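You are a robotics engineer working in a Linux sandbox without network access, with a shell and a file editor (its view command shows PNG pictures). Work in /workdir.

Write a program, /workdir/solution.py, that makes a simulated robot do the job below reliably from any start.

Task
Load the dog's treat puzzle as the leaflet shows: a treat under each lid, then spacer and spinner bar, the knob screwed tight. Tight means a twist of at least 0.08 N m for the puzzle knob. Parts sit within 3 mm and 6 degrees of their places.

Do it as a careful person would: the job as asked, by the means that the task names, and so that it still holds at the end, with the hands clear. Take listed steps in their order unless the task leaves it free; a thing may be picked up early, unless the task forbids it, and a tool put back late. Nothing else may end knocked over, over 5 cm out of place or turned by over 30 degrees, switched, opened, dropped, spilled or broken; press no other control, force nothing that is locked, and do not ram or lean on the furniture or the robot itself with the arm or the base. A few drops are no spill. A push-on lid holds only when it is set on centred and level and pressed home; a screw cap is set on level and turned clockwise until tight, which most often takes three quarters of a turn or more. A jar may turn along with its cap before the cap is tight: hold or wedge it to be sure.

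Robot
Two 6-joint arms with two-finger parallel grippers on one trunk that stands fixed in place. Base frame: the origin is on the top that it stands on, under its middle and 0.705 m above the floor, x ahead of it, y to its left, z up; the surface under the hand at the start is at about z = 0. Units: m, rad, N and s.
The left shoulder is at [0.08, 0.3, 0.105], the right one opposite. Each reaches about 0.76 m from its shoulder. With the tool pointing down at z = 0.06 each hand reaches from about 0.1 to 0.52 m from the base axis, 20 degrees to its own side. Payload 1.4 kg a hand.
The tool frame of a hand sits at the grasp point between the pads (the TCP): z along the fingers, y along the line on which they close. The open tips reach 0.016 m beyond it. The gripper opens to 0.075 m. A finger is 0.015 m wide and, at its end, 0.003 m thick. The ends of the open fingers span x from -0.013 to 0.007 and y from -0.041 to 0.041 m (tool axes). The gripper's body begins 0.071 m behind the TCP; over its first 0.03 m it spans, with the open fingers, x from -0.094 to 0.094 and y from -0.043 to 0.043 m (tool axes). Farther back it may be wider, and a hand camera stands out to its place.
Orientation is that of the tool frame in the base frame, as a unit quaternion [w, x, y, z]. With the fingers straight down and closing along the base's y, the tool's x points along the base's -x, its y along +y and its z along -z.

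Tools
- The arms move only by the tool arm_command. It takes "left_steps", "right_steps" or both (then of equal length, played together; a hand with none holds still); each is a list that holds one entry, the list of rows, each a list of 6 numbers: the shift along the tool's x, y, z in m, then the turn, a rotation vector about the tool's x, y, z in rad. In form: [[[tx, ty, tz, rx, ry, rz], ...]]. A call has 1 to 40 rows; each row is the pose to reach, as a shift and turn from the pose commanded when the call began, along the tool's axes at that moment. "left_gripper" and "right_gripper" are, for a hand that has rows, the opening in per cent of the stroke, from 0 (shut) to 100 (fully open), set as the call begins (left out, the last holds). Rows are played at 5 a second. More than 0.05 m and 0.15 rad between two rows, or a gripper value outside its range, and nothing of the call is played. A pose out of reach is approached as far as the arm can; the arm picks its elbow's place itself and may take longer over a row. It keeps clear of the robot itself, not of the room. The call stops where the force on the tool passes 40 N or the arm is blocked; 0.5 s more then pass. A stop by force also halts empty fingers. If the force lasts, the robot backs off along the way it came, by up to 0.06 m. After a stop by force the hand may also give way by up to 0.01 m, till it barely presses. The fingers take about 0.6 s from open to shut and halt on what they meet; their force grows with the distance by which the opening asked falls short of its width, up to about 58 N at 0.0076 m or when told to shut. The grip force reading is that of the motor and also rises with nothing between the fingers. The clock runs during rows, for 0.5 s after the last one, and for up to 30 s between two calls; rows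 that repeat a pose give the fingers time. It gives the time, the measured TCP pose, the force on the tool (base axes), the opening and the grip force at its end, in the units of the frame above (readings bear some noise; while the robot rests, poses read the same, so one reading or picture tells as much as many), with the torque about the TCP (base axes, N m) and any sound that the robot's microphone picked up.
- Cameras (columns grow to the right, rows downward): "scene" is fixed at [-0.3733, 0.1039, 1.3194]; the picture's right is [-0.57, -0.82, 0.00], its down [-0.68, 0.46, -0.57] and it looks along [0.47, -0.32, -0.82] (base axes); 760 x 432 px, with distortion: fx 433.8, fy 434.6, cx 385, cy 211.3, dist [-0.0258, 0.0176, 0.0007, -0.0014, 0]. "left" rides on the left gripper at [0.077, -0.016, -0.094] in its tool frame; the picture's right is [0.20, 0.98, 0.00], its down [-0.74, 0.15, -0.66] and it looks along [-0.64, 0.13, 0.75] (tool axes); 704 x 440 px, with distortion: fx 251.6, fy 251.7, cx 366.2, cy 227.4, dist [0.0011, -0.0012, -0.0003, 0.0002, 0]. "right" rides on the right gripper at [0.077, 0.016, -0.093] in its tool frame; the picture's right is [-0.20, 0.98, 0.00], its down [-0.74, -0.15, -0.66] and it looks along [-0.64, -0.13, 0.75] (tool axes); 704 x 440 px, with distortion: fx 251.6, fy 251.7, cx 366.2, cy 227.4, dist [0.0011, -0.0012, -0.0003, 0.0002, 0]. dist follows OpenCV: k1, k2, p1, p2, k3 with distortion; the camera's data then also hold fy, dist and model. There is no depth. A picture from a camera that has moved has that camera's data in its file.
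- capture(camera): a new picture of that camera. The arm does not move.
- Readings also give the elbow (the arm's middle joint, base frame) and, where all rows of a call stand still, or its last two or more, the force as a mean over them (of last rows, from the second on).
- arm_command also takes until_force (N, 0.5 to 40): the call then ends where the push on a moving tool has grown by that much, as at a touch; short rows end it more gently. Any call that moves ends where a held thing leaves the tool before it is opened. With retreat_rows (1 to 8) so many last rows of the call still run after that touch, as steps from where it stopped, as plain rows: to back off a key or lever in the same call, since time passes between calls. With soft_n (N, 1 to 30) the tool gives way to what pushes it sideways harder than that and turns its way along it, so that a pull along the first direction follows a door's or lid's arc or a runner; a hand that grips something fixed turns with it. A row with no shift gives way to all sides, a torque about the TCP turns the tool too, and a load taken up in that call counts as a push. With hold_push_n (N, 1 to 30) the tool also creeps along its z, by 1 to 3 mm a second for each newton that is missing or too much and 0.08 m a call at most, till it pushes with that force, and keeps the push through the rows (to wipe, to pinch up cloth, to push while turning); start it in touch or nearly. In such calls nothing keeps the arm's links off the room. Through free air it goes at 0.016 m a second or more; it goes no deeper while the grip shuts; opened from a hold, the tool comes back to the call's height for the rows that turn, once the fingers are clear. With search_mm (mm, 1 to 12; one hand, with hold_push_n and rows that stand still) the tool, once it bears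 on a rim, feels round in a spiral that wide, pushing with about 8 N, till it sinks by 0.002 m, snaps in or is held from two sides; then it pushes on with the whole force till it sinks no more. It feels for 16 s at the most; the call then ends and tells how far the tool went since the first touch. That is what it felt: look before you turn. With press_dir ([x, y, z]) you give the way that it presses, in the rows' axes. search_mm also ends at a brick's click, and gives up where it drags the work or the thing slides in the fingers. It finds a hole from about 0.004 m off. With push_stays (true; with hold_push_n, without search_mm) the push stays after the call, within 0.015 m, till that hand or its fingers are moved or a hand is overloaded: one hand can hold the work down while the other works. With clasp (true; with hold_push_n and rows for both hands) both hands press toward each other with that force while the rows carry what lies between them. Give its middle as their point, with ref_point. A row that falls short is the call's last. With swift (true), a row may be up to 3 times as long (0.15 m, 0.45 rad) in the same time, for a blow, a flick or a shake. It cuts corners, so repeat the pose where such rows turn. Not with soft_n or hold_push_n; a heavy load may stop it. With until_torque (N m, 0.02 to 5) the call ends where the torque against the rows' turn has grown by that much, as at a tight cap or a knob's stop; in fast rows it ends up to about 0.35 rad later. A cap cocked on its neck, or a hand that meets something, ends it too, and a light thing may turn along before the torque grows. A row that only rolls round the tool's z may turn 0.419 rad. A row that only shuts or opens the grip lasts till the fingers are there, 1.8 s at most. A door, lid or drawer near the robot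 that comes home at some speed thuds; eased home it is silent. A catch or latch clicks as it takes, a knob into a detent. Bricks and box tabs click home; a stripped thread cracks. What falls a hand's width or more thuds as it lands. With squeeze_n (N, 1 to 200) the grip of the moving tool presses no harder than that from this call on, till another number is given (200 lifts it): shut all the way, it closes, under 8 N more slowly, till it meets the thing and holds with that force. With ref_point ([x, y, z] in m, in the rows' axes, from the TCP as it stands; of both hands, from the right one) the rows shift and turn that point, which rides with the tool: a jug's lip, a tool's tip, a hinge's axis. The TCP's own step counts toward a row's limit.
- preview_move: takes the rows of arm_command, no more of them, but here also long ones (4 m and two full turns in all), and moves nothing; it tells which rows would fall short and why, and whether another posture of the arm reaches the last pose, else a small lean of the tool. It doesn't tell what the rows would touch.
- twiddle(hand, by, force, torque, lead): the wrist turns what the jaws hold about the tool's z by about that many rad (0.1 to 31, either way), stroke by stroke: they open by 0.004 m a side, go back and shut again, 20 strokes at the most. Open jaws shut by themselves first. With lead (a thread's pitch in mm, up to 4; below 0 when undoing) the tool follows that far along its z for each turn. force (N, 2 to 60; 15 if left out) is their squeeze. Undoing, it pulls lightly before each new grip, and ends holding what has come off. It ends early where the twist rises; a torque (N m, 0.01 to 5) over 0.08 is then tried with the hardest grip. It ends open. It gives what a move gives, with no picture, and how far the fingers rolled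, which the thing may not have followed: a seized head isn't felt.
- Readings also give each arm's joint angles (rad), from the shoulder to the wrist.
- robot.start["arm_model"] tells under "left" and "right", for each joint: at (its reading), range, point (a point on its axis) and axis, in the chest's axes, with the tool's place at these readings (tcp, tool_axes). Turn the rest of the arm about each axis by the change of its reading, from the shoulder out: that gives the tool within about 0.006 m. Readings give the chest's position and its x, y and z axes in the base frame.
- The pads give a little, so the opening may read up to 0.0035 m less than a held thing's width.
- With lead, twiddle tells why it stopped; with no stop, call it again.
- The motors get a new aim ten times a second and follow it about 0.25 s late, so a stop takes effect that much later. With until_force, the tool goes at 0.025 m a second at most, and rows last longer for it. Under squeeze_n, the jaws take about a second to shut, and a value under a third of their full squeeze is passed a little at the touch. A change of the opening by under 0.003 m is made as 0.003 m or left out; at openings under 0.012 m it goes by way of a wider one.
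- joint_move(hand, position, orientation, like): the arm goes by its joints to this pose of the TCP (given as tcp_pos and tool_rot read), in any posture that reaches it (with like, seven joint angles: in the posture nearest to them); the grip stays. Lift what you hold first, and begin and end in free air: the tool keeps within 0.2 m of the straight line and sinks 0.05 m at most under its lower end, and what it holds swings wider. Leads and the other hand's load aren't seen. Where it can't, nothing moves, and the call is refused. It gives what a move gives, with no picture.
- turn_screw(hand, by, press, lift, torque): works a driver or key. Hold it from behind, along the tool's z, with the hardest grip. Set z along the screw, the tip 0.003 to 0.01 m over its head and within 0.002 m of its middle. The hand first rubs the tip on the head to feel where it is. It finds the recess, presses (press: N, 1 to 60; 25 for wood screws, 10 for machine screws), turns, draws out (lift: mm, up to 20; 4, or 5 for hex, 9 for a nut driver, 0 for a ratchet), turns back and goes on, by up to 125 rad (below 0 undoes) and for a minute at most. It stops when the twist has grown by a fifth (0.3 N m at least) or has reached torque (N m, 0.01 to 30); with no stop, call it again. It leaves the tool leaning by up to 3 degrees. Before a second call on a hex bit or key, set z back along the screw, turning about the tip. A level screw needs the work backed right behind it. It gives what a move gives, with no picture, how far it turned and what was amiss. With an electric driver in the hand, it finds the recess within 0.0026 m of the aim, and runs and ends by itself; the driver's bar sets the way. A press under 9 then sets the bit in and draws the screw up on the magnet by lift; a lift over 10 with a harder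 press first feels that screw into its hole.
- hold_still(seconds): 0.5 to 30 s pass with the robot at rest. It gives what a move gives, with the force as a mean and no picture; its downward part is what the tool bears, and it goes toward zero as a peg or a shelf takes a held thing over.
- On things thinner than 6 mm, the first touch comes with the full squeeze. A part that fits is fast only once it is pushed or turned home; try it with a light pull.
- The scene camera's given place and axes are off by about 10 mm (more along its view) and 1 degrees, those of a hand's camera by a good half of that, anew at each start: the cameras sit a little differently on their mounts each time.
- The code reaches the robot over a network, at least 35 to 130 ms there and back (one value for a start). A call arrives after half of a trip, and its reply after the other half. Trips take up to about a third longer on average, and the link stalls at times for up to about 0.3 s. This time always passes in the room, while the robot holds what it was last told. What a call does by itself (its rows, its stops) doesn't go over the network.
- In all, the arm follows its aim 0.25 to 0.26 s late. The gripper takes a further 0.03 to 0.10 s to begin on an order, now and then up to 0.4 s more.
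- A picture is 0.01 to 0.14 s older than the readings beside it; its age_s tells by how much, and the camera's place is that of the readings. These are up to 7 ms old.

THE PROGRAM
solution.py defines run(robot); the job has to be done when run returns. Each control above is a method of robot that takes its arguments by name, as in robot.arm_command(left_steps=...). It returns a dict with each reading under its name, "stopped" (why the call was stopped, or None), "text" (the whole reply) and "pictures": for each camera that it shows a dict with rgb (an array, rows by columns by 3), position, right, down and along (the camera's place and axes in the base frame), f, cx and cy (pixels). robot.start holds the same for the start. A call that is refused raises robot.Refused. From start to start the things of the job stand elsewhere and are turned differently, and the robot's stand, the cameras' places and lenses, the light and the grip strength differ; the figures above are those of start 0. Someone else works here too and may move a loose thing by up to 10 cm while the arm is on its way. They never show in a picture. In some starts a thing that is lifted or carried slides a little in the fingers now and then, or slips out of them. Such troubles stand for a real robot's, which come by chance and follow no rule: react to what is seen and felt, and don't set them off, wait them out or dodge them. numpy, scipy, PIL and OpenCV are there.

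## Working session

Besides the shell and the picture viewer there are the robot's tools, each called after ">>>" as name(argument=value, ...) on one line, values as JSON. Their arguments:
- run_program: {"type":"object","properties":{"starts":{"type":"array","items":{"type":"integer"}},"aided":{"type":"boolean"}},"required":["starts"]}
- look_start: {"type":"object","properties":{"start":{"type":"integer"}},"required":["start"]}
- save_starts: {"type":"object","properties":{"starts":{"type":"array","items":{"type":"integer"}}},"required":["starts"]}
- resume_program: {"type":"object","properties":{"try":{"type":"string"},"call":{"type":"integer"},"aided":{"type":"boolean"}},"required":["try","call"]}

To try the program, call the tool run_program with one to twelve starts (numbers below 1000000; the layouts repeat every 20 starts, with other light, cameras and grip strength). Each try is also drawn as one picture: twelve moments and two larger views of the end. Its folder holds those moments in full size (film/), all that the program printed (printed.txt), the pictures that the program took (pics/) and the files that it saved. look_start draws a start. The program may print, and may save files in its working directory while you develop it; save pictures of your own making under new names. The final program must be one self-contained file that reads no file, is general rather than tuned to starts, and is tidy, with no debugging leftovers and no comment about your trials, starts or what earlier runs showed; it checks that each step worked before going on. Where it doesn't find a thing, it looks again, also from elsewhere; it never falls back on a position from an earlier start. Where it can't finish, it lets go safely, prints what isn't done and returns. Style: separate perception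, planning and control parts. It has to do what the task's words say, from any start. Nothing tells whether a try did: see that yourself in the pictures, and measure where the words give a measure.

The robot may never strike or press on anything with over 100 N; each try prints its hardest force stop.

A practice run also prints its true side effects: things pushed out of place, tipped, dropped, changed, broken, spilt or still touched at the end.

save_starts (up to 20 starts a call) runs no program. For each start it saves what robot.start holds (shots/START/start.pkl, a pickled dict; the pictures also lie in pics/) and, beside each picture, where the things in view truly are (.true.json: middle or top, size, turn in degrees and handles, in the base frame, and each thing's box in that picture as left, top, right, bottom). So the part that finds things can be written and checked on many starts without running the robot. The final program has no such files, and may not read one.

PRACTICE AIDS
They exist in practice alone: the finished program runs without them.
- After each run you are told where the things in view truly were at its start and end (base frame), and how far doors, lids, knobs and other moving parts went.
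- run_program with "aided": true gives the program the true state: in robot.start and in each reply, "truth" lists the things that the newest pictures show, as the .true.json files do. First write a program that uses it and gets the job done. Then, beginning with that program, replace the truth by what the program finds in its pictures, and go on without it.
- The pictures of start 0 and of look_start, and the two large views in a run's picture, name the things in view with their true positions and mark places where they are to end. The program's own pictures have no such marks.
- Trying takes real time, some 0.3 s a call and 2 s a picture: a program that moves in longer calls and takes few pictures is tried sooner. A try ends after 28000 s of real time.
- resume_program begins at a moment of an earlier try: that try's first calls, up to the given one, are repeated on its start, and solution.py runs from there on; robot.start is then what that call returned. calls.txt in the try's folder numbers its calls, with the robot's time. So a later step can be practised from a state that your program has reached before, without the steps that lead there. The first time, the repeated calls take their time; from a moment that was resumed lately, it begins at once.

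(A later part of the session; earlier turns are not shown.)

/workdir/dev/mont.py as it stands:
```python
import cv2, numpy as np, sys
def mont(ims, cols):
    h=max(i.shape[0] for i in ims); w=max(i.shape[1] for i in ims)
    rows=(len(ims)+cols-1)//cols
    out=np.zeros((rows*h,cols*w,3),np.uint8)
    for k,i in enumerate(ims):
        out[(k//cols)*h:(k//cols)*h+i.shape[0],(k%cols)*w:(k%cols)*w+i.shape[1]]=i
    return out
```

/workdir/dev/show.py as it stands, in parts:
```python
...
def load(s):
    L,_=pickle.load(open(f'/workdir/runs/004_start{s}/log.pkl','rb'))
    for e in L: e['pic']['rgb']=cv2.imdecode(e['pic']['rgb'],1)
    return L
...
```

```bash
cd /workdir && sed -n 92,128p src/50_planning.py; cat dev/tr.sh dev/build.sh; ls runs | tail -14; grep -h -B4 -A3 PECK runs/011_start*/trace.txt | cut -c1-190 | head -150
```

```text
        cost = np.sum(np.clip(1.0 - room / [0.3, 0.3, 0.4, 0.15, 0.3, 0.3], 0.0, None) ** 2, axis=-1)
        cost += 0.1 * joints[..., 5] ** 2 + 0.5 * (joints[..., 4] - np.pi / 2) ** 2
        return np.where(np.all(room > 0.03, axis=-1), cost, np.inf)

    def cost(self, tools, opening, hovers=None):
        """The cost of having the hand at these poses, after coming by way of the hovers."""
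        shape, tools = tools.shape[:-2], tools.reshape(-1, 4, 4)
        joints = self.scene.calibration.joints(self.side, tools)
        cost = self.strain(joints) + (np.arccos(np.clip(-tools[:, 2, 2], -1.0, 1.0)) / np.radians(35)) ** 2
        if hovers is not None:
            cost += 0.5 * self.strain(self.scene.calibration.joints(self.side, hovers.reshape(-1, 4, 4)))
        able = np.isfinite(cost)
        if able.any():
            room = self.clearances(joints[able], opening)
            cost[able] += np.where(room[:, :4].min(axis=1) > -2 * MM,
                                   2 * np.sum(np.clip(1.0 - room / COMFORT, 0.0, None) ** 2, axis=1), np.inf)
        return np.nan_to_num(cost, nan=np.inf, posinf=np.inf).reshape(shape)


@dataclass
class Transfer:
    """How a part is to be moved: to its place in the puzzle or, if level is given, to a stop on the way."""

    cost: float
    side: str
    tool: np.ndarray            # the tool's pose at the grasp
    part: np.ndarray            # the part's pose that goes with that
    goal: np.ndarray = None
    level: float = None


class Planner:
    """Chooses the hand, the grasp, the places to look from and the way there."""

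    RELAY_COST = 2.5
    # Where, along the tool's x and y, a part is tried in turn till it goes in.
    PECKS = np.array([[0, 0], [0, 0], [1.5, 0], [-1.5, 0], [0, 1.5], [0, -1.5], [3, 0], [-3, 0]]) * MM
#!/bin/sh
# tr.sh RUN START FROM TO
awk -v a=$3 -v b=$4 '$1>=a && $1<=b' /workdir/runs/$(printf %03d $1)_start$2/trace.txt | sed 's/load True//; s/ bias \[[^]]*\]//' | tr -s ' ' | cut -c1-${W:-150}
#!/bin/sh
cd /workdir
if [ "$1" = final ]; then cat src/[0-8]*.py > solution.py; else cat src/[0-8]*.py src/90_dev.py > solution.py; fi
python -c "import ast;ast.parse(open('/workdir/solution.py').read())" && wc -l solution.py
009_start11
010_start11
011_start40
011_start41
011_start42
011_start43
011_start44
011_start45
011_start46
011_start47
011_start50
011_start53
011_start54
011_start58
158 261s   load True loc 8 hand [9.9 -0.6 10.5] bias [0.7 0.1 -1.1] puz [43.8 60.6 20.6] tilt [0.4] w 16.0 err [8.8 -10.4 -0.9] yaw [-30.0] tilt 0/1
160 263s   load True loc 7 hand [10.0 -0.6 10.4] bias [0.8 0.1 -1.1] puz [44.1 62.0 23.4] tilt [0.2] w 16.0 err [8.4 -11.2 -1.0] yaw [-30.1] tilt 0/1
161 265s   descended 15.9 F [1.2, 1.1, 1.7]
162 265s   load True loc 4 hand [11.2 -0.4 9.3] bias [0.8 0.1 -1.1] puz [47.0 62.8 12.2] tilt [3.5] w 16.0 err [8.3 -10.3 -1.2] yaw [-30.3] tilt 4/4
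162 265s   PECK felt 4.7
164 267s   load True loc 5 hand [13.4 0.1 5.9] bias [-0.8 -0.2 1.4] puz [46.2 62.3 19.6] tilt [0.2] w 16.0 err [5.5 -10.7 2.2] yaw [-30.3] tilt 0/0
166 270s   load True loc 3 hand [13.4 0.1 6.0] bias [-0.8 -0.2 1.4] puz [44.8 63.3 20.9] tilt [0.2] w 16.0 err [5.1 -10.8 1.4] yaw [-29.7] tilt 0/0
168 272s   load True loc 3 hand [13.4 0.1 6.0] bias [-0.9 -0.2 1.5] puz [45.3 60.7 21.0] tilt [0.1] w 16.0 err [5.6 -11.3 1.6] yaw [-30.3] tilt 0/0
170 274s   load True loc 1 hand [13.4 0.1 6.0] bias [-0.9 -0.2 1.5] puz [43.5 61.9 20.3] tilt [0.1] w 16.0 err [5.8 -11.2 1.9] yaw [-30.2] tilt 0/0
171 276s   descended 12.8 F [0.2, -1.9, 4.0]
172 276s   load True loc 1 hand [13.4 0.1 6.0] bias [-0.9 -0.2 1.5] puz [44.1 62.3 17.0] tilt [0.4] w 16.0 err [5.4 -10.8 1.6] yaw [-30.1] tilt 0/0
172 276s   PECK felt -0.1
174 278s   load True loc 3 hand [13.4 0.1 6.1] bias [-0.8 -0.2 1.4] puz [45.9 62.3 21.5] tilt [0.3] w 16.0 err [6.2 -10.8 2.0] yaw [-30.2] tilt 0/0
176 280s   load True loc 1 hand [13.4 0.1 6.1] bias [-0.8 -0.2 1.4] puz [42.0 60.0 21.0] tilt [0.4] w 16.0 err [5.3 -11.0 1.5] yaw [-30.3] tilt 0/1
178 282s   load True loc 2 hand [13.4 0.0 6.1] bias [-0.9 -0.2 1.4] puz [45.5 62.8 21.5] tilt [0.2] w 16.0 err [5.9 -11.3 2.1] yaw [-30.1] tilt 0/0
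--
205 321s   load True loc 5 hand [2.8 0.5 12.9] bias [-1.1 0.3 1.6] puz [-51.8 -62.4 17.0] tilt [1.0] w 17.0 err [1.8 -1.6 -0.2] yaw [-1.2] tilt 1/2
207 323s   load True loc 7 hand [2.8 0.5 12.8] bias [-1.1 0.3 1.6] puz [-50.7 -61.8 21.5] tilt [0.2] w 17.0 err [1.9 -1.8 0.2] yaw [-1.1] tilt 0/1
208 325s   descended 14.1 F [1.2, -1.1, 2.2]
209 325s   load True loc 2 hand [2.9 0.4 12.7] bias [-1.1 0.3 1.6] puz [-50.1 -62.4 15.4] tilt [0.6] w 17.0 err [1.5 -1.4 0.1] yaw [-0.1] tilt 1/0
209 325s   PECK felt 1.4
211 327s   load True loc 4 hand [3.3 0.3 11.9] bias [-1.5 0.4 2.3] puz [-48.6 -61.6 20.0] tilt [0.3] w 17.0 err [0.9 -1.6 -0.3] yaw [-0.3] tilt 0/0
213 329s   load True loc 3 hand [3.3 0.3 11.9] bias [-1.5 0.4 2.3] puz [-50.0 -59.4 20.8] tilt [0.5] w 17.0 err [1.6 -1.3 0.5] yaw [-0.4] tilt 1/1
215 332s   load True loc 2 hand [3.4 0.3 11.9] bias [-1.5 0.4 2.3] puz [-49.1 -66.6 24.2] tilt [1.0] w 17.0 err [1.4 -1.5 -0.1] yaw [0.1] tilt 1/0
--
125 201s   load True loc 5 hand [4.0 0.6 12.3] bias [-0.2 0.1 0.3] puz [52.1 -58.7 17.9] tilt [0.6] w 17.0 err [0.4 -0.4 -0.4] yaw [-29.5] tilt 1/1
127 203s   load True loc 2 hand [4.1 0.6 12.3] bias [-0.2 0.1 0.1] puz [49.7 -62.6 21.1] tilt [0.2] w 17.0 err [1.0 -1.4 -0.2] yaw [-29.6] tilt 0/1
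128 205s   descended 13.6 F [0.6, 0.0, 0.2]
129 205s   load True loc 2 hand [4.1 0.6 12.2] bias [-0.1 0.1 0.1] puz [50.9 -62.3 14.6] tilt [0.4] w 17.0 err [0.2 -1.1 0.3] yaw [-29.5] tilt 0/1
129 205s   PECK felt 2.3
131 207s   load True loc 2 hand [4.5 0.6 11.5] bias [-0.4 0.2 0.7] puz [47.1 -62.0 21.2] tilt [0.4] w 17.0 err [-0.6 -0.8 -0.0] yaw [-29.5] tilt 0/0
135 210s   load True loc 2 hand [4.6 0.5 11.5] bias [-0.4 0.2 0.6] puz [51.1 -62.0 20.8] tilt [0.2] w 17.0 err [-0.6 -0.9 0.5] yaw [-29.4] tilt 0/1
137 213s   load True loc 1 hand [4.6 0.5 11.5] bias [-0.4 0.2 0.6] puz [50.7 -62.2 22.9] tilt [0.3] w 17.0 err [0.0 -1.0 0.6] yaw [-29.4] tilt 0/1
138 215s   descended 15.4 F [4.0, -9.4, 6.5]
139 215s   load True loc 1 hand [4.6 0.5 11.5] bias [-0.4 0.2 0.6] puz [51.2 -63.0 16.5] tilt [0.8] w 17.0 err [-0.4 -0.8 0.2] yaw [-29.4] tilt 1/1
139 215s   PECK felt 0.4
141 217s   load True loc 1 hand [4.6 0.5 11.3] bias [-0.4 0.2 0.7] puz [48.6 -61.2 20.5] tilt [0.3] w 17.0 err [-0.0 -1.0 0.2] yaw [29.7] tilt 0/0
142 219s   descended 13.0 F [-2.2, 5.3, -0.8]
143 219s   load True loc 1 hand [4.7 0.6 11.3] bias [-0.4 0.2 0.7] puz [49.9 -61.8 10.4] tilt [0.2] w 17.0 err [-0.7 -0.6 0.1] yaw [29.9] tilt 0/0
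--
128 223s   load True loc 3 hand [4.0 -0.4 12.4] bias [-0.1 -0.1 0.2] puz [52.2 -61.4 22.1] tilt [0.2] w 17.0 err [4.0 -2.9 0.0] yaw [29.8] tilt 0/1
130 225s   load True loc 2 hand [4.0 -0.4 12.3] bias [-0.1 -0.1 0.2] puz [49.2 -62.6 21.1] tilt [0.1] w 17.0 err [4.1 -3.1 0.0] yaw [-29.8] tilt 0/0
131 227s   descended 13.6 F [0.9, -0.8, 6.5]
132 227s   load True loc 2 hand [4.1 -0.4 12.2] bias [-0.1 -0.1 0.2] puz [51.2 -61.9 15.1] tilt [1.0] w 17.0 err [4.0 -3.5 -0.0] yaw [-29.8] tilt 1/1
132 227s   PECK felt 1.9
134 229s   load True loc 2 hand [4.7 -0.2 11.1] bias [-0.6 -0.2 1.2] puz [50.1 -61.9 21.0] tilt [0.2] w 17.0 err [3.0 -3.4 0.9] yaw [-29.8] tilt 0/1
135 231s   descended 13.5 F [-1.9, -1.2, 3.1]
136 231s   load True loc 1 hand [4.7 -0.2 11.0] bias [-0.6 -0.2 1.1] puz [50.2 -62.0 15.9] tilt [0.5] w 17.0 err [3.1 -3.5 0.8] yaw [-29.9] tilt 0/1
136 231s   PECK felt 1.1
138 233s   load True loc 2 hand [4.9 -0.2 10.5] bias [-0.9 -0.3 1.6] puz [47.6 -62.2 20.8] tilt [0.2] w 17.0 err [2.6 -3.7 0.7] yaw [-29.9] tilt 0/1
140 235s   load True loc 1 hand [5.0 -0.1 10.5] bias [-0.8 -0.2 1.6] puz [49.6 -62.8 20.6] tilt [0.3] w 17.0 err [2.6 -3.3 0.5] yaw [29.9] tilt 0/1
141 237s   descended 13.0 F [0.0, -0.2, 6.2]
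142 237s   load True loc 1 hand [5.0 -0.1 10.4] bias [-0.8 -0.2 1.6] puz [50.8 -62.8 17.2] tilt [0.9] w 17.0 err [1.8 -3.4 1.1] yaw [29.8] tilt 1/1
142 237s   PECK felt -0.2
144 239s   load True loc 3 hand [4.9 -0.1 10.5] bias [-0.8 -0.2 1.5] puz [51.2 -60.4 21.9] tilt [0.2] w 17.0 err [2.2 -4.0 0.8] yaw [-29.7] tilt 0/1
146 242s   load True loc 3 hand [4.9 -0.1 10.5] bias [-0.8 -0.2 1.5] puz [51.4 -63.3 20.1] tilt [0.1] w 17.0 err [2.4 -3.9 1.0] yaw [29.9] tilt 0/1
148 244s   load True loc 3 hand [4.9 -0.1 10.5] bias [-0.8 -0.2 1.5] puz [50.2 -61.5 21.6] tilt [0.1] w 17.0 err [2.2 -4.1 0.6] yaw [29.9] tilt 0/0
150 246s   load True loc 1 hand [4.9 -0.1 10.5] bias [-0.8 -0.2 1.5] puz [52.4 -60.6 22.4] tilt [0.3] w 17.0 err [2.4 -3.3 1.4] yaw [29.4] tilt 0/1
151 248s   descended 14.9 F [1.2, -1.3, 6.3]
152 248s   load True loc 1 hand [5.0 -0.1 10.4] bias [-0.8 -0.2 1.4] puz [58.5 -60.1 18.3] tilt [1.6] w 17.0 err [2.4 -3.7 0.3] yaw [29.5] tilt 2/0
152 248s   PECK felt -1.4
154 250s   load True loc 1 hand [4.8 -0.2 10.9] bias [-0.6 -0.2 1.0] puz [48.9 -61.5 19.6] tilt [0.7] w 17.0 err [2.9 -3.1 0.5] yaw [28.9] tilt 1/2
156 252s   load True loc 1 hand [4.8 -0.2 10.8] bias [-0.5 -0.2 1.0] puz [50.4 -60.1 21.3] tilt [0.1] w 17.0 err [3.4 -3.7 0.3] yaw [29.5] tilt 0/1
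158 255s   load True loc 1 hand [4.9 -0.2 10.8] bias [-0.5 -0.2 1.0] puz [48.7 -61.0 20.4] tilt [0.4] w 17.0 err [3.7 -3.6 0.3] yaw [29.0] tilt 0/1
--
170 308s   load True loc 4 hand [2.9 -0.3 12.0] bias [0.2 0.0 -0.4] puz [45.2 63.4 20.2] tilt [0.3] w 17.0 err [3.8 6.0 -0.3] yaw [-30.4] tilt 0/1
172 311s   load True loc 4 hand [2.9 -0.3 12.0] bias [0.2 0.0 -0.4] puz [45.3 62.9 21.8] tilt [0.3] w 17.0 err [3.8 5.6 0.4] yaw [-30.4] tilt 0/1
173 312s   descended 14.3 F [1.5, -0.5, 1.7]
174 312s   load True loc 2 hand [2.9 -0.3 12.0] bias [0.2 0.0 -0.4] puz [44.8 62.5 15.4] tilt [0.3] w 17.0 err [3.4 6.2 -0.1] yaw [-30.4] tilt 0/1
174 312s   PECK felt 1.5
176 315s   load True loc 1 hand [3.3 -0.2 11.3] bias [-0.1 -0.1 0.1] puz [45.2 61.6 21.3] tilt [0.3] w 17.0 err [2.8 5.3 0.8] yaw [-30.6] tilt 0/0
177 317s   descended 13.8 F [1.3, -0.2, 1.5]
178 317s   load True loc 1 hand [3.3 -0.3 11.3] bias [-0.1 -0.0 0.1] puz [44.6 61.6 10.6] tilt [0.2] w 17.0 err [3.3 5.3 0.1] yaw [-30.6] tilt 0/0
--
176 280s   load True loc 5 hand [6.4 0.4 14.6] bias [-0.6 0.2 0.8] puz [47.9 -64.3 19.1] tilt [0.4] w 17.0 err [1.0 -1.1 0.7] yaw [29.9] tilt 1/0
178 282s   load True loc 1 hand [6.4 0.4 14.6] bias [-0.6 0.2 0.8] puz [50.3 -61.2 20.4] tilt [0.2] w 17.0 err [0.4 -0.9 0.0] yaw [-29.8] tilt 0/0
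179 284s   descended 12.8 F [-1.3, 2.5, 0.6]
180 284s   load True loc 2 hand [6.4 0.4 14.6] bias [-0.6 0.2 0.8] puz [50.3 -62.3 15.8] tilt [0.7] w 17.0 err [1.4 -0.9 0.5] yaw [30.0] tilt 1/1
180 284s   PECK felt 1.1
182 286s   load True loc 3 hand [6.7 0.3 14.0] bias [-0.9 0.3 1.3] puz [49.8 -61.9 19.2] tilt [0.2] w 17.0 err [0.9 -0.5 0.8] yaw [29.8] tilt 0/0
183 288s   descended 11.6 F [3.3, -4.4, 2.0]
184 288s   load True loc 1 hand [6.8 0.3 14.0] bias [-0.9 0.3 1.3] puz [49.8 -62.4 16.3] tilt [0.6] w 17.0 err [-0.1 -1.0 0.9] yaw [29.8] tilt 1/0
184 288s   PECK felt 0.6
186 290s   load True loc 4 hand [6.9 0.3 13.8] bias [-1.0 0.3 1.5] puz [51.5 -60.4 25.5] tilt [0.5] w 17.0 err [0.7 -0.0 1.2] yaw [-29.9] tilt 0/0
188 292s   load True loc 2 hand [6.9 0.3 13.8] bias [-1.0 0.3 1.5] puz [46.6 -62.6 18.8] tilt [0.2] w 17.0 err [-0.3 -0.3 0.5] yaw [29.9] tilt 0/0
190 295s   load True loc 6 hand [6.9 0.3 13.8] bias [-1.0 0.3 1.5] puz [51.5 -61.6 28.1] tilt [0.8] w 17.0 err [0.6 -0.3 0.7] yaw [29.8] tilt 1/0
--
300 435s   load True loc 16 hand [0.4 0.5 13.7] bias [0.1 0.0 -0.2] puz [-51.1 62.6 21.1] tilt [0.6] w 17.0 err [-0.1 -1.4 -0.1] yaw - tilt 1/0
302 437s   load True loc 9 hand [0.4 0.4 13.6] bias [0.2 0.0 -0.3] puz [-50.0 61.3 20.4] tilt [0.2] w 17.0 err [-0.2 -1.6 0.2] yaw - tilt 0/0
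303 439s   descended 12.9 F [1.5, -1.0, 0.2]
304 439s   load True loc 99 hand [0.2 0.5 13.5] bias [0.2 0.0 -0.2] puz [-49.1 61.6 12.9] tilt [1.3] w 17.0 err [0.6 -1.3 2.7] yaw - tilt 1/0
304 439s   PECK felt 4.0
306 441s   load True loc 6 hand [1.6 0.2 11.7] bias [-0.8 0.3 1.2] puz [-51.4 61.3 20.2] tilt [0.5] w 17.0 err [-1.5 -0.5 1.9] yaw - tilt 0/1
308 443s   load True loc 3 hand [1.6 0.1 11.7] bias [-0.8 0.2 1.2] puz [-48.0 63.6 21.1] tilt [0.2] w 17.0 err [-0.9 -0.0 1.9] yaw - tilt 0/0
310 445s   load True loc 8 hand [1.7 0.0 11.7] bias [-0.7 0.2 1.1] puz [-50.2 62.6 20.4] tilt [0.1] w 17.0 err [-1.2 -0.1 1.1] yaw - tilt 0/0
--
160 261s   load True loc 3 hand [-0.5 -0.7 12.3] bias [0.7 0.0 -1.0] puz [44.0 62.0 20.8] tilt [0.2] w 17.0 err [-9.9 -2.2 0.5] yaw [-30.9] tilt 0/1
162 263s   load True loc 3 hand [-0.5 -0.6 12.2] bias [0.7 0.1 -1.1] puz [44.4 63.0 21.3] tilt [0.3] w 17.0 err [-9.6 -2.2 -0.1] yaw [-30.4] tilt 0/1
163 265s   descended 13.8 F [2.8, 1.1, 5.6]
164 265s   load True loc 3 hand [-0.5 -0.8 12.1] bias [0.7 0.1 -1.0] puz [44.6 62.7 15.5] tilt [4.7] w 17.0 err [-10.3 -2.5 0.1] yaw [-29.3] tilt 5/1
164 265s   PECK felt 1.4
166 267s   load True loc 3 hand [0.5 -0.6 11.0] bias [0.5 0.0 -0.7] puz [45.6 61.0 20.4] tilt [0.1] w 17.0 err [-11.4 -2.1 2.1] yaw [-29.2] tilt 0/3
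168 270s   load True loc 3 hand [0.6 -0.6 11.0] bias [0.5 0.0 -0.8] puz [45.0 63.0 20.3] tilt [0.2] w 17.0 err [-11.0 -2.1 2.0] yaw [-29.2] tilt 0/3
170 272s   load True loc 2 hand [0.7 -0.6 10.9] bias [0.6 0.0 -0.8] puz [44.4 61.6 22.2] tilt [0.1] w 17.0 err [-11.6 -2.5 1.9] yaw [-29.0] tilt 0/3
--
139 221s   load True loc 3 hand [2.8 0.1 13.8] bias [-1.0 0.2 1.5] puz [50.0 -60.6 20.4] tilt [0.2] w 17.0 err [1.0 2.0 -0.2] yaw [29.5] tilt 0/0
141 223s   load True loc 1 hand [2.9 0.1 13.8] bias [-1.0 0.2 1.5] puz [49.7 -62.8 19.9] tilt [0.2] w 17.0 err [1.7 1.7 0.2] yaw [29.9] tilt 0/0
142 225s   descended 12.4 F [-0.5, 1.2, 3.3]
143 225s   load True loc 1 hand [2.9 0.0 13.8] bias [-1.0 0.2 1.5] puz [50.1 -62.8 16.6] tilt [0.4] w 17.0 err [1.0 1.6 -0.1] yaw [29.9] tilt 0/1
143 225s   PECK felt 0.3
145 227s   load True loc 1 hand [2.9 0.0 13.7] bias [-1.1 0.2 1.6] puz [50.2 -61.4 23.1] tilt [0.1] w 17.0 err [1.2 1.9 0.5] yaw [29.5] tilt 0/0
146 229s   descended 15.7 F [0.0, -0.1, 4.6]
147 229s   load True loc 1 hand [2.9 0.0 13.7] bias [-1.1 0.2 1.5] puz [49.9 -61.8 15.8] tilt [0.5] w 17.0 err [0.9 1.5 0.1] yaw [29.5] tilt 0/1
147 229s   PECK felt 1.1
149 231s   load True loc 1 hand [3.1 0.0 13.4] bias [-1.3 0.2 1.9] puz [49.1 -61.6 19.6] tilt [0.2] w 17.0 err [1.0 1.7 -0.0] yaw [29.6] tilt 0/1
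150 233s   descended 12.2 F [0.6, -1.1, 3.2]
151 233s   load True loc 1 hand [3.1 0.0 13.3] bias [-1.2 0.2 1.8] puz [49.9 -62.1 16.3] tilt [0.4] w 17.0 err [0.8 2.2 0.6] yaw [29.6] tilt 0/1
151 233s   PECK felt 0.6
153 235s   load True loc 2 hand [3.1 -0.0 13.2] bias [-1.3 0.2 2.0] puz [51.0 -62.2 21.0] tilt [0.1] w 17.0 err [0.9 2.0 0.4] yaw [29.4] tilt 0/1
154 237s   descended 13.5 F [1.3, -2.2, 5.5]
155 237s   load True loc 0 hand [3.1 -0.0 13.1] bias [-1.3 0.2 2.0] puz [51.6 -63.1 18.2] tilt [0.3] w 17.0 err [0.5 2.1 0.5] yaw [29.4] tilt 0/1
155 237s   PECK felt -1.3
157 239s   load True loc 0 hand [3.0 0.0 13.5] bias [-1.1 0.2 1.7] puz [50.8 -60.7 22.9] tilt [0.3] w 17.0 err [1.7 1.5 0.2] yaw [29.9] tilt 0/1
158 241s   descended 15.4 F [-0.1, 0.3, 4.9]
159 241s   load True loc 2 hand [3.0 0.0 13.4] bias [-1.1 0.2 1.7] puz [50.3 -62.1 16.3] tilt [0.4] w 17.0 err [1.3 1.1 -0.4] yaw [29.7] tilt 0/1
159 241s   PECK felt 0.6
161 243s   load True loc 1 hand [3.0 0.0 13.3] bias [-1.2 0.2 1.8] puz [49.4 -63.7 19.6] tilt [0.3] w 17.0 err [1.3 1.5 -0.0] yaw [29.5] tilt 0/0
162 245s   descended 12.1 F [0.0, -0.4, 5.5]
163 245s   load True loc 0 hand [3.0 -0.0 13.2] bias [-1.2 0.2 1.7] puz [49.3 -63.2 16.8] tilt [0.2] w 17.0 err [1.3 2.0 0.2] yaw [29.6] tilt 0/0
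163 245s   PECK felt 0.1
165 247s   load True loc 1 hand [3.0 -0.0 13.2] bias [-1.2 0.2 1.8] puz [46.9 -60.1 20.1] tilt [0.2] w 17.0 err [0.8 1.1 0.5] yaw [29.5] tilt 0/0
167 249s   load True loc 1 hand [3.0 -0.0 13.2] bias [-1.2 0.2 1.7] puz [49.1 -61.3 21.4] tilt [0.1] w 17.0 err [1.0 1.9 -0.2] yaw [29.7] tilt 0/0
169 251s   load True loc 1 hand [3.0 0.0 13.2] bias [-1.2 0.2 1.8] puz [46.5 -60.5 21.5] tilt [0.1] w 17.0 err [1.5 1.7 -0.2] yaw [29.5] tilt 0/0
--
224 324s   load True loc 2 hand [3.4 -0.3 16.0] bias [-1.0 0.1 1.5] puz [-48.8 -62.7 21.1] tilt [0.3] w 17.0 err [-0.1 4.3 2.7] yaw [-0.0] tilt 0/0
226 326s   load True loc 0 hand [3.4 -0.2 16.1] bias [-1.1 0.2 1.6] puz [-51.2 -62.0 21.9] tilt [0.1] w 17.0 err [-0.5 4.0 2.5] yaw [0.3] tilt 0/0
227 328s   descended 14.5 F [2.7, -5.9, 4.7]
228 328s   load True loc 2 hand [3.2 -0.2 16.1] bias [-1.1 0.2 1.6] puz [-51.5 -60.5 12.4] tilt [0.4] w 17.0 err [-0.9 3.5 1.9] yaw [-0.6] tilt 0/0
228 328s   PECK felt 4.5
230 330s   load True loc 4 hand [5.0 -0.5 13.5] bias [-2.5 0.3 3.6] puz [-47.7 -61.9 22.6] tilt [0.4] w 17.0 err [-1.2 5.1 4.1] yaw [0.3] tilt 0/1
232 333s   load True loc 2 hand [5.0 -0.6 13.4] bias [-2.4 0.3 3.6] puz [-49.2 -61.3 22.6] tilt [0.4] w 17.0 err [-1.7 5.7 5.1] yaw [-0.2] tilt 0/1
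238 337s   load True loc 3 hand [5.0 -0.6 13.4] bias [-2.4 0.3 3.6] puz [-49.6 -62.8 22.5] tilt [0.3] w 17.0 err [-2.2 5.2 5.0] yaw [0.0] tilt 0/0
239 339s   descended 15.0 F [2.4, -0.8, 9.1]
240 339s   load True loc 4 hand [3.5 -0.4 10.8] bias [-2.4 0.3 3.6] puz [-50.9 -60.8 21.5] tilt [5.8] w 17.0 err [-1.5 5.2 4.0] yaw [-1.2] tilt 6/6
240 339s   PECK felt -4.6
242 341s   load True loc 9 hand [1.6 -0.1 13.6] bias [-1.7 0.2 2.5] puz [-51.9 -60.8 18.8] tilt [0.1] w 17.0 err [-0.6 3.2 2.3] yaw [-0.3] tilt 0/1
244 343s   load True loc 6 hand [1.5 -0.1 13.6] bias [-1.7 0.2 2.5] puz [-52.1 -60.8 18.9] tilt [0.6] w 17.0 err [0.3 3.2 2.4] yaw [-0.4] tilt 1/1
246 345s   load True loc 4 hand [1.5 -0.1 13.6] bias [-1.7 0.2 2.5] puz [-51.4 -60.3 19.8] tilt [0.3] w 17.0 err [-0.0 3.7 2.4] yaw [-0.1] tilt 0/1
247 347s   descended 12.3 F [2.6, -2.6, 2.9]
248 347s   load True loc 1 hand [1.5 -0.1 13.5] bias [-1.7 0.2 2.5] puz [-51.1 -60.8 12.5] tilt [0.3] w 17.0 err [0.2 3.2 2.0] yaw [-0.2] tilt 0/1
```

```bash
cd /workdir && cat > dev/pecks.py <<'E'
import sys, re, glob, numpy as np
run=int(sys.argv[1])
C={'hexagonal':(50,-62),'triangular':(45,62),'square':(-50,-62),'round':(-50,62)}
for name in C:
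    print(name)
    for f in sorted(glob.glob('/workdir/runs/%03d_start*/trace.txt'%run)):
        L=open(f).read().split('\n'); task=None; out=[]
        for i,l in enumerate(L):
            if '== TASK' in l: task=l.split('TASK ')[1]
            if task=='advance %s lid'%name and ('descended' in l or 'wiggled' in l):
                m=re.search(r'puz \[(\S+) (\S+) (\S+)\] tilt \[(\S+)\]',L[i+1])
                if m:
                    x,y,z,t=map(float,m.groups()); out.append('%s(%.1f %.1f|%.1f)'%('w' if 'wigg' in l else '',x-C[name][0],y-C[name][1],z-9.5))
        print('  ',f.split('start')[1].split('/')[0],' '.join(out))
E
python dev/pecks.py 11
```

```text
hexagonal
   40 (0.3 -0.4|0.8) (0.3 -0.4|0.8)
   41 (0.2 -0.3|0.2) (0.2 -0.3|0.2)
   42 (-0.3 0.3|0.6) (-0.3 0.3|0.6)
   43 (0.3 0.0|0.5) (0.3 0.1|0.5)
   44 (0.9 -0.3|5.1) (1.2 -1.0|7.0) (-0.1 0.2|0.9) (-0.1 0.2|0.9)
   45 (1.2 0.1|5.6) (0.2 0.0|6.4) (0.8 -0.8|7.7) (8.5 1.9|8.8) (0.4 0.4|0.9) (0.3 0.3|0.7)
   46 (0.1 0.0|-0.2) (0.1 0.1|-0.1)
   47 (0.3 -0.3|6.3) (-0.2 -0.4|6.8) (-1.4 0.0|1.3) (-1.4 0.0|1.3)
   50 (-0.3 0.1|0.5) (-0.3 0.2|0.8)
   53 (0.1 -0.8|7.1) (-0.1 0.2|6.3) (-0.1 -0.1|6.8) (1.6 -1.1|8.7) (0.3 -0.1|6.8) (-0.7 -1.2|7.3) (-0.9 0.6|0.8) (-0.9 0.5|0.9)
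   54 (0.0 0.2|4.8) (0.0 0.3|2.7) (-0.5 -0.5|2.0) (-0.5 -0.6|1.9)
   58 (1.5 -0.8|2.4) (1.6 -0.7|-0.4)
triangular
   40 (2.0 0.8|2.7) (-0.9 0.3|7.5) (-1.6 0.4|1.9) (-1.5 0.4|1.9)
   41 (0.7 0.0|0.4) (0.7 0.0|0.4)
   42 (-0.7 0.1|1.6) (-0.6 0.1|1.6)
   43 (0.1 -0.3|1.4) (0.1 -0.2|1.5)
   44 (0.2 0.2|1.4) (0.2 0.2|1.3)
   45 (0.2 0.5|-0.3) (0.2 0.4|-0.3)
   46 (-0.2 0.5|5.9) (-0.4 -0.4|1.1) (-0.3 -0.4|1.1)
   47 (-0.3 0.0|0.7) (-0.2 -0.1|0.7)
   50 (-0.4 0.7|6.0) (-0.6 -0.3|2.1) (-0.4 -0.3|2.0)
   53 (0.5 0.0|0.6) (0.6 0.0|0.6)
   54 (0.5 -0.2|0.0) (0.3 0.0|0.1)
   58 (0.2 0.3|1.6) (0.2 0.3|1.6)
square
   40 (-0.1 -0.4|5.9) (-0.6 0.3|0.8) (-0.6 0.4|0.7)
   41 (0.4 -0.3|-0.2) (0.3 -0.4|-0.1)
   42 (-0.2 -0.1|1.2) (-0.5 0.5|1.2)
   43 (0.1 0.1|-0.5) (0.2 0.1|-0.4)
   44 (0.2 -1.4|-0.7) (0.2 -1.3|-0.9)
   45 (-0.8 0.7|2.3) (-0.7 0.7|2.3)
   46 (-0.3 -0.1|0.7) (-0.3 -0.2|0.7)
   47 (-0.5 0.3|0.5) (-0.4 -0.5|0.5)
   50 (-0.5 -0.3|1.3) (-0.5 -0.3|1.3)
   53 (-1.5 1.5|2.9) (-0.9 1.2|12.0) (-1.1 1.2|3.0) (-1.0 1.6|9.9) (-1.2 1.5|3.9) (-1.1 -0.8|12.6) (-1.1 1.7|8.6) (1.9 -2.2|13.2) (0.0 0.0|0.2) (0.1 -0.1|0.1)
   54 (-0.5 0.2|1.5) (-0.4 0.2|1.3)
   58 (-0.6 0.6|1.9) (-0.5 0.6|1.9)
round
   40 (0.1 -0.6|-0.5) (0.0 -0.5|-0.5)
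   41 (0.7 -0.5|0.4) (0.7 -0.6|0.0)
   42 (-0.1 -1.9|1.4) (0.1 -2.0|1.4)
   43 (1.4 0.1|-0.9) (1.4 0.1|-0.9)
   44 (-0.1 0.0|0.1) (-0.2 0.0|0.1)
   45 (1.2 0.4|-1.0) (1.2 0.4|-1.0)
   46 (0.7 0.2|-0.2) (0.7 0.2|-0.2)
   47 (0.9 -0.4|3.4) (0.3 0.0|1.9) (0.4 0.0|1.9)
   50 (0.3 -0.8|0.7) (0.3 -0.8|-0.2)
   53 (0.8 -0.3|-1.0) (0.8 -0.3|-0.9)
   54 (0.8 -1.7|4.1) (-0.2 -1.0|2.1) (-0.1 -1.1|2.0)
   58 (-0.7 1.0|1.8) (-0.9 1.4|-2.0)
```

```bash
cd /workdir && dev/tr.sh 11 47 30 62; echo; dev/tr.sh 11 58 32 52; echo; dev/tr.sh 11 41 112 140; echo; dev/tr.sh 11 53 30 42
```

```text
 32 64s SETBACK the treat is not where it was
 32 64s recover
 36 69s plan ('right', 0.9, 'lean', '[6.0]', '') [120.8 -190.8 9.2] ev 0.71 err [1.8 -1.8 0.2] yaw [-0.1] tilt 0/0
 38 72s plan ('right', -0.1, 'lean', '[6.0]', '') [121.4 -190.9 9.3] ev 0.69 err [2.4 -1.9 0.3] yaw [0.8] tilt 0/0
 42 76s SETBACK the hand does not get to the treat
 42 76s recover
 46 80s plan ('right', 1.9, 'lean', '[12.0]', '') [121.2 -191.2 9.3] ev 0.71 err [2.2 -2.2 0.3] yaw [-0.6] tilt 0/0
 49 89s plan ('right', 1.2, 'lean', '[12.0]', '') [120.6 -191.2 9.2] ev 0.81 err [1.6 -2.2 0.2] yaw [-0.0] tilt 0/0
 53 94s SETBACK the hand does not get to the treat
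 53 94s recover
 57 98s plan ('right', 1.9, 'lean', '[24.0]', '') [122.0 -190.7 9.0] ev 0.82 err [3.0 -1.7 0.0] yaw [2.2] tilt 0/0
 59 103s plan ('right', 1.4, 'lean', '[24.1]', '') [120.1 -192.6 9.1] ev 0.79 err [1.1 -3.6 0.1] yaw [0.7] tilt 0/0

 35 52s found puzzle [317.4 -58.0 36.9] [2.2] true [0.317, -0.06] -90.0
 35 52s surveyed puzzle [318.4 -60.7 36.4] [0.1] true [0.317, -0.06] -90.0
 35 52s treat [('[370.3 -313.0 18.2]', 0.79), ('[470.9 -422.9 18.1]', 0.78), ('[265.4 -272.0 9.4]', 0.56), ('[145.8 -285.4 9.3]', 0.51), ('[246.8 -193
 35 52s triangular lid [('[218.2 231.0 27.0]', 0.71), ('[216.6 202.4 26.5]', 0.17)]
 35 52s hexagonal lid [('[413.5 309.7 26.3]', 0.75)]
 35 52s round lid [('[404.8 228.2 26.3]', 0.7)]
 35 52s square lid [('[231.0 382.8 26.4]', 0.64), ('[238.4 361.3 26.3]', 0.2)]
 35 52s spacer [('[356.1 -237.8 18.1]', 0.65), ('[399.9 -617.5 16.1]', 0.38)]
 35 52s spinner bar [('[562.1 234.2 6.2]', 0.68), ('[433.1 422.3 14.9]', 0.38)]
 35 52s knob [('[350.0 -508.5 17.0]', 0.62), ('[79.4 198.1 12.0]', 0.26)]
 35 52s == TASK advance treat in the hexagonal well
 35 52s plan ('right', 3.4, 'lean', '[12.0]', '') [145.8 -285.4 9.3] ev 0.51 err [1.8 -1.4 0.3] yaw [-4.7] tilt 0/0
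 38 66s plan ('right', 3.5, 'lean', '[5.9]', '') [144.2 -285.5 9.3] ev 0.49 err [0.2 -1.5 0.3] yaw [-2.2] tilt 0/0
 42 72s SETBACK the hand does not get to the treat
 42 72s recover
 46 75s plan ('right', 0.5, 'lean', '[16.2]', '') [264.8 -271.0 12.6] ev 0.62 err [1.8 -1.0 -0.4] yaw [4.3] tilt 22/24
 48 79s plan ('right', 0.2, 'lean', '[6.0]', '') [266.1 -275.8 9.6] ev 0.66 err [3.1 -5.8 -3.4] yaw [4.1] tilt 0/24
 50 82s plan ('right', -0.8, 'lean', '[3.2]', '') [263.9 -270.4 11.7] ev 0.59 err [0.9 -0.4 -1.3] yaw [3.1] tilt 9/24
 52 85s plan ('right', -2.0, 'lean', '[6.1]', '') [265.7 -272.5 11.9] ev 0.57 err [2.7 -2.5 -1.1] yaw [2.3] tilt 17/24

117 194s grip w 17.1 f 23.6
119 196s loc False hand [3.9 0.4 12.0] puz [8.2 464.1 28.7] tilt [16.4] w 17.0 err [-2.4 4.9 1.3] yaw [-29.9] tilt 16/17
119 196s set_down [159.8 40.7 19.4] [6.0]
121 205s loc 15 hand [4.0 0.4 11.9] puz [-159.4 121.1 -2.2] tilt [6.5] w 17.0 err [0.6 -2.4 0.4] yaw [29.9] tilt 7/6
125 208s plan ('right', 0.1, 'lean', '[0.0]', '') [157.1 66.1 17.4] ev 0.67 err [1.1 -1.9 -0.6] yaw [-29.8] tilt 0/0
126 211s SETBACK the hand cannot get there
126 211s recover
129 212s REFUSED joint_move it found no way there; nothing moved
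130 212s plan ('right', 0.1, 'lean', '[0.0]', '') [156.9 66.0 17.4] ev 0.79 err [0.9 -2.0 -0.6] yaw [-29.7] tilt 0/0
131 218s SETBACK the hand cannot get there
131 218s recover
135 222s plan ('right', 0.1, 'lean', '[0.0]', '') [156.9 66.0 17.4] ev 0.79 err [0.9 -2.0 -0.6] yaw [-29.7] tilt 0/0
138 229s plan ('right', -0.7, 'lean', '[0.0]', '') [155.5 68.5 17.6] ev 0.88 err [-0.5 0.5 -0.4] yaw [29.7] tilt 0/0

 34 52s found puzzle [285.0 89.5 37.0] [-2.7]
 34 52s surveyed puzzle [270.5 90.2 36.4] [-0.2]
 34 52s treat [('[208.5 -211.6 18.1]', 0.8), ('[175.6 -273.8 18.0]', 0.78), ('[251.4 -79.5 9.2]', 0.6), ('[294.8 -117.7 9.1]', 0.49), ('[592.9 358.1 9
 34 52s triangular lid [('[242.7 432.3 26.7]', 0.6)]
 34 52s hexagonal lid [('[488.9 372.2 31.7]', 0.45)]
 34 52s round lid [('[339.6 388.6 26.2]', 0.61)]
 34 52s square lid [('[46.4 455.0 26.2]', 0.6), ('[65.8 464.0 17.6]', 0.22)]
 34 52s spacer [('[323.5 -238.3 27.0]', 0.67), ('[345.6 -475.0 18.7]', 0.31)]
 34 52s spinner bar [('[469.9 462.2 6.0]', 0.54), ('[395.8 -394.8 15.0]', 0.38)]
 34 52s knob [('[273.6 -377.6 16.9]', 0.63), ('[578.4 -211.6 19.3]', 0.27)]
 34 52s == TASK advance treat in the hexagonal well
 34 52s plan ('right', 0.3, 'lean', '[0.0]', '') [175.6 -273.8 18.0] ev 0.78 err [-1.4 -1.8 -0.0] yaw [1.1] tilt 0/0
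 36 68s SETBACK the hand cannot get there
 36 68s recover
 40 72s plan ('right', 0.2, 'lean', '[0.0]', '') [177.9 -269.8 18.0] ev 0.85 err [0.9 2.2 0.0] yaw [1.6] tilt 0/0
 42 75s plan ('right', -0.4, 'lean', '[0.0]', '') [178.2 -270.3 17.9] ev 0.89 err [1.2 1.7 -0.1] yaw [0.5] tilt 0/0
```

```bash
cd /workdir && cat dev/lib.py | head -40; cat > dev/calls.py <<'E'
import sys, pickle, numpy as np
np.set_printoptions(precision=3, suppress=True, linewidth=200)
run, start, a, b = map(int, sys.argv[1:5])
st, LOG = pickle.load(open('/workdir/runs/%03d_start%d/log.pkl' % (run, start), 'rb'))
for e in LOG:
    if a <= e['n'] <= b:
        if e['ev'] == 'follow':
            print(e['n'], ' follow', e['side'], 'goal', e['goal'], 'miss(mrad)', np.round(1e3 * (e['got'] - e['goal'])).astype(int))
        if e['ev'] == 'look':
            print(e['n'], ' look loc', e['located'], 'trim', np.round(1e3 * e['trim']).astype(int), 'tool', e['tool'][:3, 3])
        if e['ev'] == 'call' and e['name'] != 'capture':
            r = e['reply']; side = 'left' if 'left_steps' in e['args'] or e['args'].get('hand') == 'left' else 'right'
            t = r['text'].split('\n')
            print(e['n'], e['name'], side, len(e['args'].get(side + '_steps', [[]])[0]), 'pos', r[side + '_tcp_pos'], 'F', r[side + '_wrist_force'], [l for l in t if ':' not in l[:22]][:2])
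E
python dev/calls.py 11 47 38 42; python dev/calls.py 11 58 38 42;  python dev/calls.py 11 41 124 135; python dev/calls.py 11 53 35 37
```

```text
import sys,glob,pickle,json,time
sys.path.insert(0,'/workdir/dev')
from mont import mont
for f in sorted(glob.glob('/workdir/src/[0-8]*.py')): exec(compile(open(f).read(),f,'exec'))
np.set_printoptions(linewidth=200,suppress=True,precision=2)
def start_of(s): return pickle.load(open(f'/workdir/shots/{s%20}/start.pkl','rb'))
def load4(s):
    L,_=pickle.load(open(f'/workdir/runs/004_start{s}/log.pkl','rb'))
    for e in L: e['pic']['rgb']=cv2.imdecode(e['pic']['rgb'],1)
    return L
S4=[0,1,3,4,5,6,9,10,12,13,16,18]
def draw(view,rgb,items,scale=1,box=None):
    im=cv2.resize(rgb[...,::-1],None,fx=scale,fy=scale,interpolation=cv2.INTER_CUBIC)
    for it in items:
        shape,frame=it[:2]; col=it[2] if len(it)>2 else (0,255,0)
        c=Contour(view,shape,frame)
        for p in (c.pixels+0.5)*scale-0.5: cv2.circle(im,(int(round(p[0]*16)),int(round(p[1]*16))),10 if scale<2 else 16,col,-1,cv2.LINE_AA,4)
    if box is not None:
        x0,y0,w,h=[int(b*scale) for b in box]; im=cv2.copyMakeBorder(im,2000,2000,2000,2000,0)[2000+y0:2000+y0+h,2000+x0:2000+x0+w].copy()
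    return im
def label(im,t):
    cv2.putText(im,str(t),(3,14),0,0.45,(0,0,0),3); cv2.putText(im,str(t),(3,14),0,0.45,(0,255,255),1); return im
def save(ims,cols,name='a'): cv2.imwrite(f'/workdir/view/{name}.png',mont(ims,cols))
def read_tool(r,side):
    q=r[side+'_tool_rot']; return pose(Rotation.from_quat([q[1],q[2],q[3],q[0]]).as_matrix(),r[side+'_tcp_pos'])
BYNAME={'dog treat':TREAT,'wooden spacer':SPACER,'spinner bar':BAR,'puzzle knob':KNOB,**{k.name:k for k in LIDS.values()}}
import os
if os.path.exists('/workdir/view/a.png') and not os.environ.get('KEEP'): os.remove('/workdir/view/a.png')
38  look loc True trim [2 1 1 0 0 1] tool [ 0.126 -0.194  0.073]
39 arm_command right 6 pos [0.1157, -0.1835, 0.0359] F [1.1, -0.9, 2.4] ["right hand out of reach, approached as far as the arm can: row 4 (row 4: the arm would meet the robot's body; short by 0.011 m and 0.0 rad)", "right joints allow a turn about the tool's z of: [0.0, -1.047]"]
39  follow right goal [ 0.666 -0.437  2.59   1.006  1.444  0.961] miss(mrad) [ -5  -8 -38  56  -2   0]
40  look loc False trim [0 0 0 0 0 0] tool [ 0.122 -0.192  0.034]
41 arm_command right 4 pos [0.1156, -0.1836, 0.0358] F [0.7, -1.3, 2.2] ["right hand out of reach, approached as far as the arm can: row 1 (row 1: the arm would meet the robot's body; short by 0.003 m and 0.017 rad)", "right joints allow a turn about the tool's z of: [0.0, -1.047]"]
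41  follow right goal [ 0.668 -0.431  2.588  1.004  1.443  0.961] miss(mrad) [ -5 -15 -35  58  -2   0]
42 arm_command right 4 pos [0.1156, -0.1836, 0.0358] F [0.1, -1.1, 2.0] ["right hand out of reach, approached as far as the arm can: row 1 (row 1: the arm would meet the robot's body; short by 0.003 m and 0.017 rad)", "right joints allow a turn about the tool's z of: [0.0, -1.047]"]
42  follow right goal [ 0.668 -0.431  2.588  1.004  1.443  0.961] miss(mrad) [ -5 -15 -35  58  -2   0]
38  look loc True trim [ 0  0 -1  0 -1  1] tool [ 0.157 -0.294  0.074]
39 arm_command right 8 pos [0.149, -0.2906, 0.0705] F [2.1, -3.0, 1.4] ["right hand out of reach, approached as far as the arm can: row 3 (row 3: the arm would meet the robot's body; short by 0.01 m and 0.035 rad)", "right joints allow a turn about the tool's z of: [0.0, -0.349]"]
39  follow right goal [-0.117 -0.467  2.621  1.076  1.545  0.446] miss(mrad) [ -56   13 -203  215  -15  -42]
40  look loc True trim [ 1  0 -1  0 -1  1] tool [ 0.153 -0.29   0.074]
41 arm_command right 7 pos [0.1474, -0.2922, 0.0708] F [1.8, 0.3, 3.1] ["right hand out of reach, approached as far as the arm can: row 5 (row 5: the arm would meet the robot's body; short by 0.004 m and 0.0 rad)", "right joints allow a turn about the tool's z of: [0.0, -0.349]"]
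41  follow right goal [-0.12  -0.467  2.62   1.075  1.545  0.443] miss(mrad) [ -60   12 -203  222  -11  -44]
42 arm_command right 7 pos [0.1472, -0.2928, 0.0749] F [2.9, -0.9, 1.0] ["right hand out of reach, approached as far as the arm can: row 5 (row 5: the arm would meet the robot's body; short by 0.009 m and 0.017 rad)", "right joints allow a turn about the tool's z of: [0.0, -0.349]"]
42  follow right goal [-0.12  -0.467  2.62   1.075  1.545  0.443] miss(mrad) [ -56   11 -219  242   -2  -30]
124 arm_command left 6 pos [0.1424, 0.096, 0.0845] F [-1.6, -0.9, -4.6] ["left hand out of reach, approached as far as the arm can: row 3 (row 3: the arm would meet the robot's body; short by 0.012 m and 0.0 rad)", "left joints allow a turn about the tool's z of: [2.094, -2.443]"]
124  follow left goal [ 1.07  -0.749  2.589  0.554  1.361 -0.115] miss(mrad) [-25  -9  10  10 -16 -19]
125  look loc True trim [-1 -1  2 -1  0  0] tool [0.151 0.1   0.078]
126 arm_command left 20 pos [0.1436, 0.0968, 0.0849] F [-1.2, -1.9, -2.7] ["left hand out of reach, approached as far as the arm can: row 1 (row 1: the arm would meet the robot's body; short by 0.012 m and 0.052 rad)", "left joints allow a turn about the tool's z of: [2.094, -2.443]"]
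126  follow left goal [-0.48  -0.386  1.933  1.33   1.528  0.017] miss(mrad) [1518 -372  662 -760 -188 -156]
127 arm_command left 2 pos [0.1436, 0.0968, 0.085] F [-1.0, -1.3, -2.3] ["left joints allow a turn about the tool's z of: [2.094, -2.443]"]
128 arm_command left 17 pos [0.1437, 0.0967, 0.0851] F [-0.8, -2.5, -3.2] ["left hand out of reach, approached as far as the arm can: row 1 (row 1: the arm would meet the robot's body; short by 0.023 m and 0.14 rad)", "left joints allow a turn about the tool's z of: [2.094, -2.443]"]
128  follow left goal [ 0.999 -0.835  2.525  0.722  1.315 -0.169] miss(mrad) [  36   77   71 -155   24   31]
130  look loc True trim [ 0 -2  1  0  0  0] tool [0.152 0.101 0.078]
131 arm_command left 20 pos [0.2326, 0.3617, 0.1521] F [-3.6, -1.0, -3.8] ["left joints allow a turn about the tool's z of: [2.443, -2.094]"]
131  follow left goal [-0.48  -0.385  1.932  1.33   1.529  0.017] miss(mrad) [ 93 -23  95 -72  16  83]
132 arm_command left 2 pos [0.2326, 0.3617, 0.1521] F [-2.4, -0.8, -0.6] ["left joints allow a turn about the tool's z of: [2.443, -2.094]"]
133 arm_command left 5 pos [0.2342, 0.3405, 0.1571] F [0.8, 0.3, -1.2] ["left joints allow a turn about the tool's z of: [2.443, -2.094]"]
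133  follow left goal [-0.385 -0.406  1.914  1.368  1.546  0.102] miss(mrad) [ 91  -3  94 -75   4  78]
134 joint_move left 0 pos [0.2343, 0.3401, 0.157] F [0.7, 2.1, 1.7] []
135  look loc False trim [ 0  1 -1  0  0  0] tool [0.231 0.34  0.155]
35 arm_command left 12 pos [0.2183, 0.3767, 0.1675] F [-2.2, 0.5, -0.8] ["left joints allow a turn about the tool's z of: [2.269, -2.269]"]
35  follow left goal [-0.433 -0.394  1.953  1.343  1.582 -0.044] miss(mrad) [-2 -7  6  1 -2  0]
36 arm_command right 21 pos [0.1744, -0.2799, 0.0862] F [2.3, 0.7, 1.7] ["right hand out of reach, approached as far as the arm can: row 18 (row 18: the arm would meet the robot's body; short by 0.005 m and 0.07 rad)", "right joints allow a turn about the tool's z of: [0.873, -0.698]"]
36  follow right goal [ 0.476 -0.525  2.381  1.318  1.533 -1.031] miss(mrad) [-41  -2 -21   1   2  58]
37 arm_command right 2 pos [0.1748, -0.2798, 0.0861] F [2.1, 0.7, 1.2] ["right joints allow a turn about the tool's z of: [0.873, -0.698]"]
```

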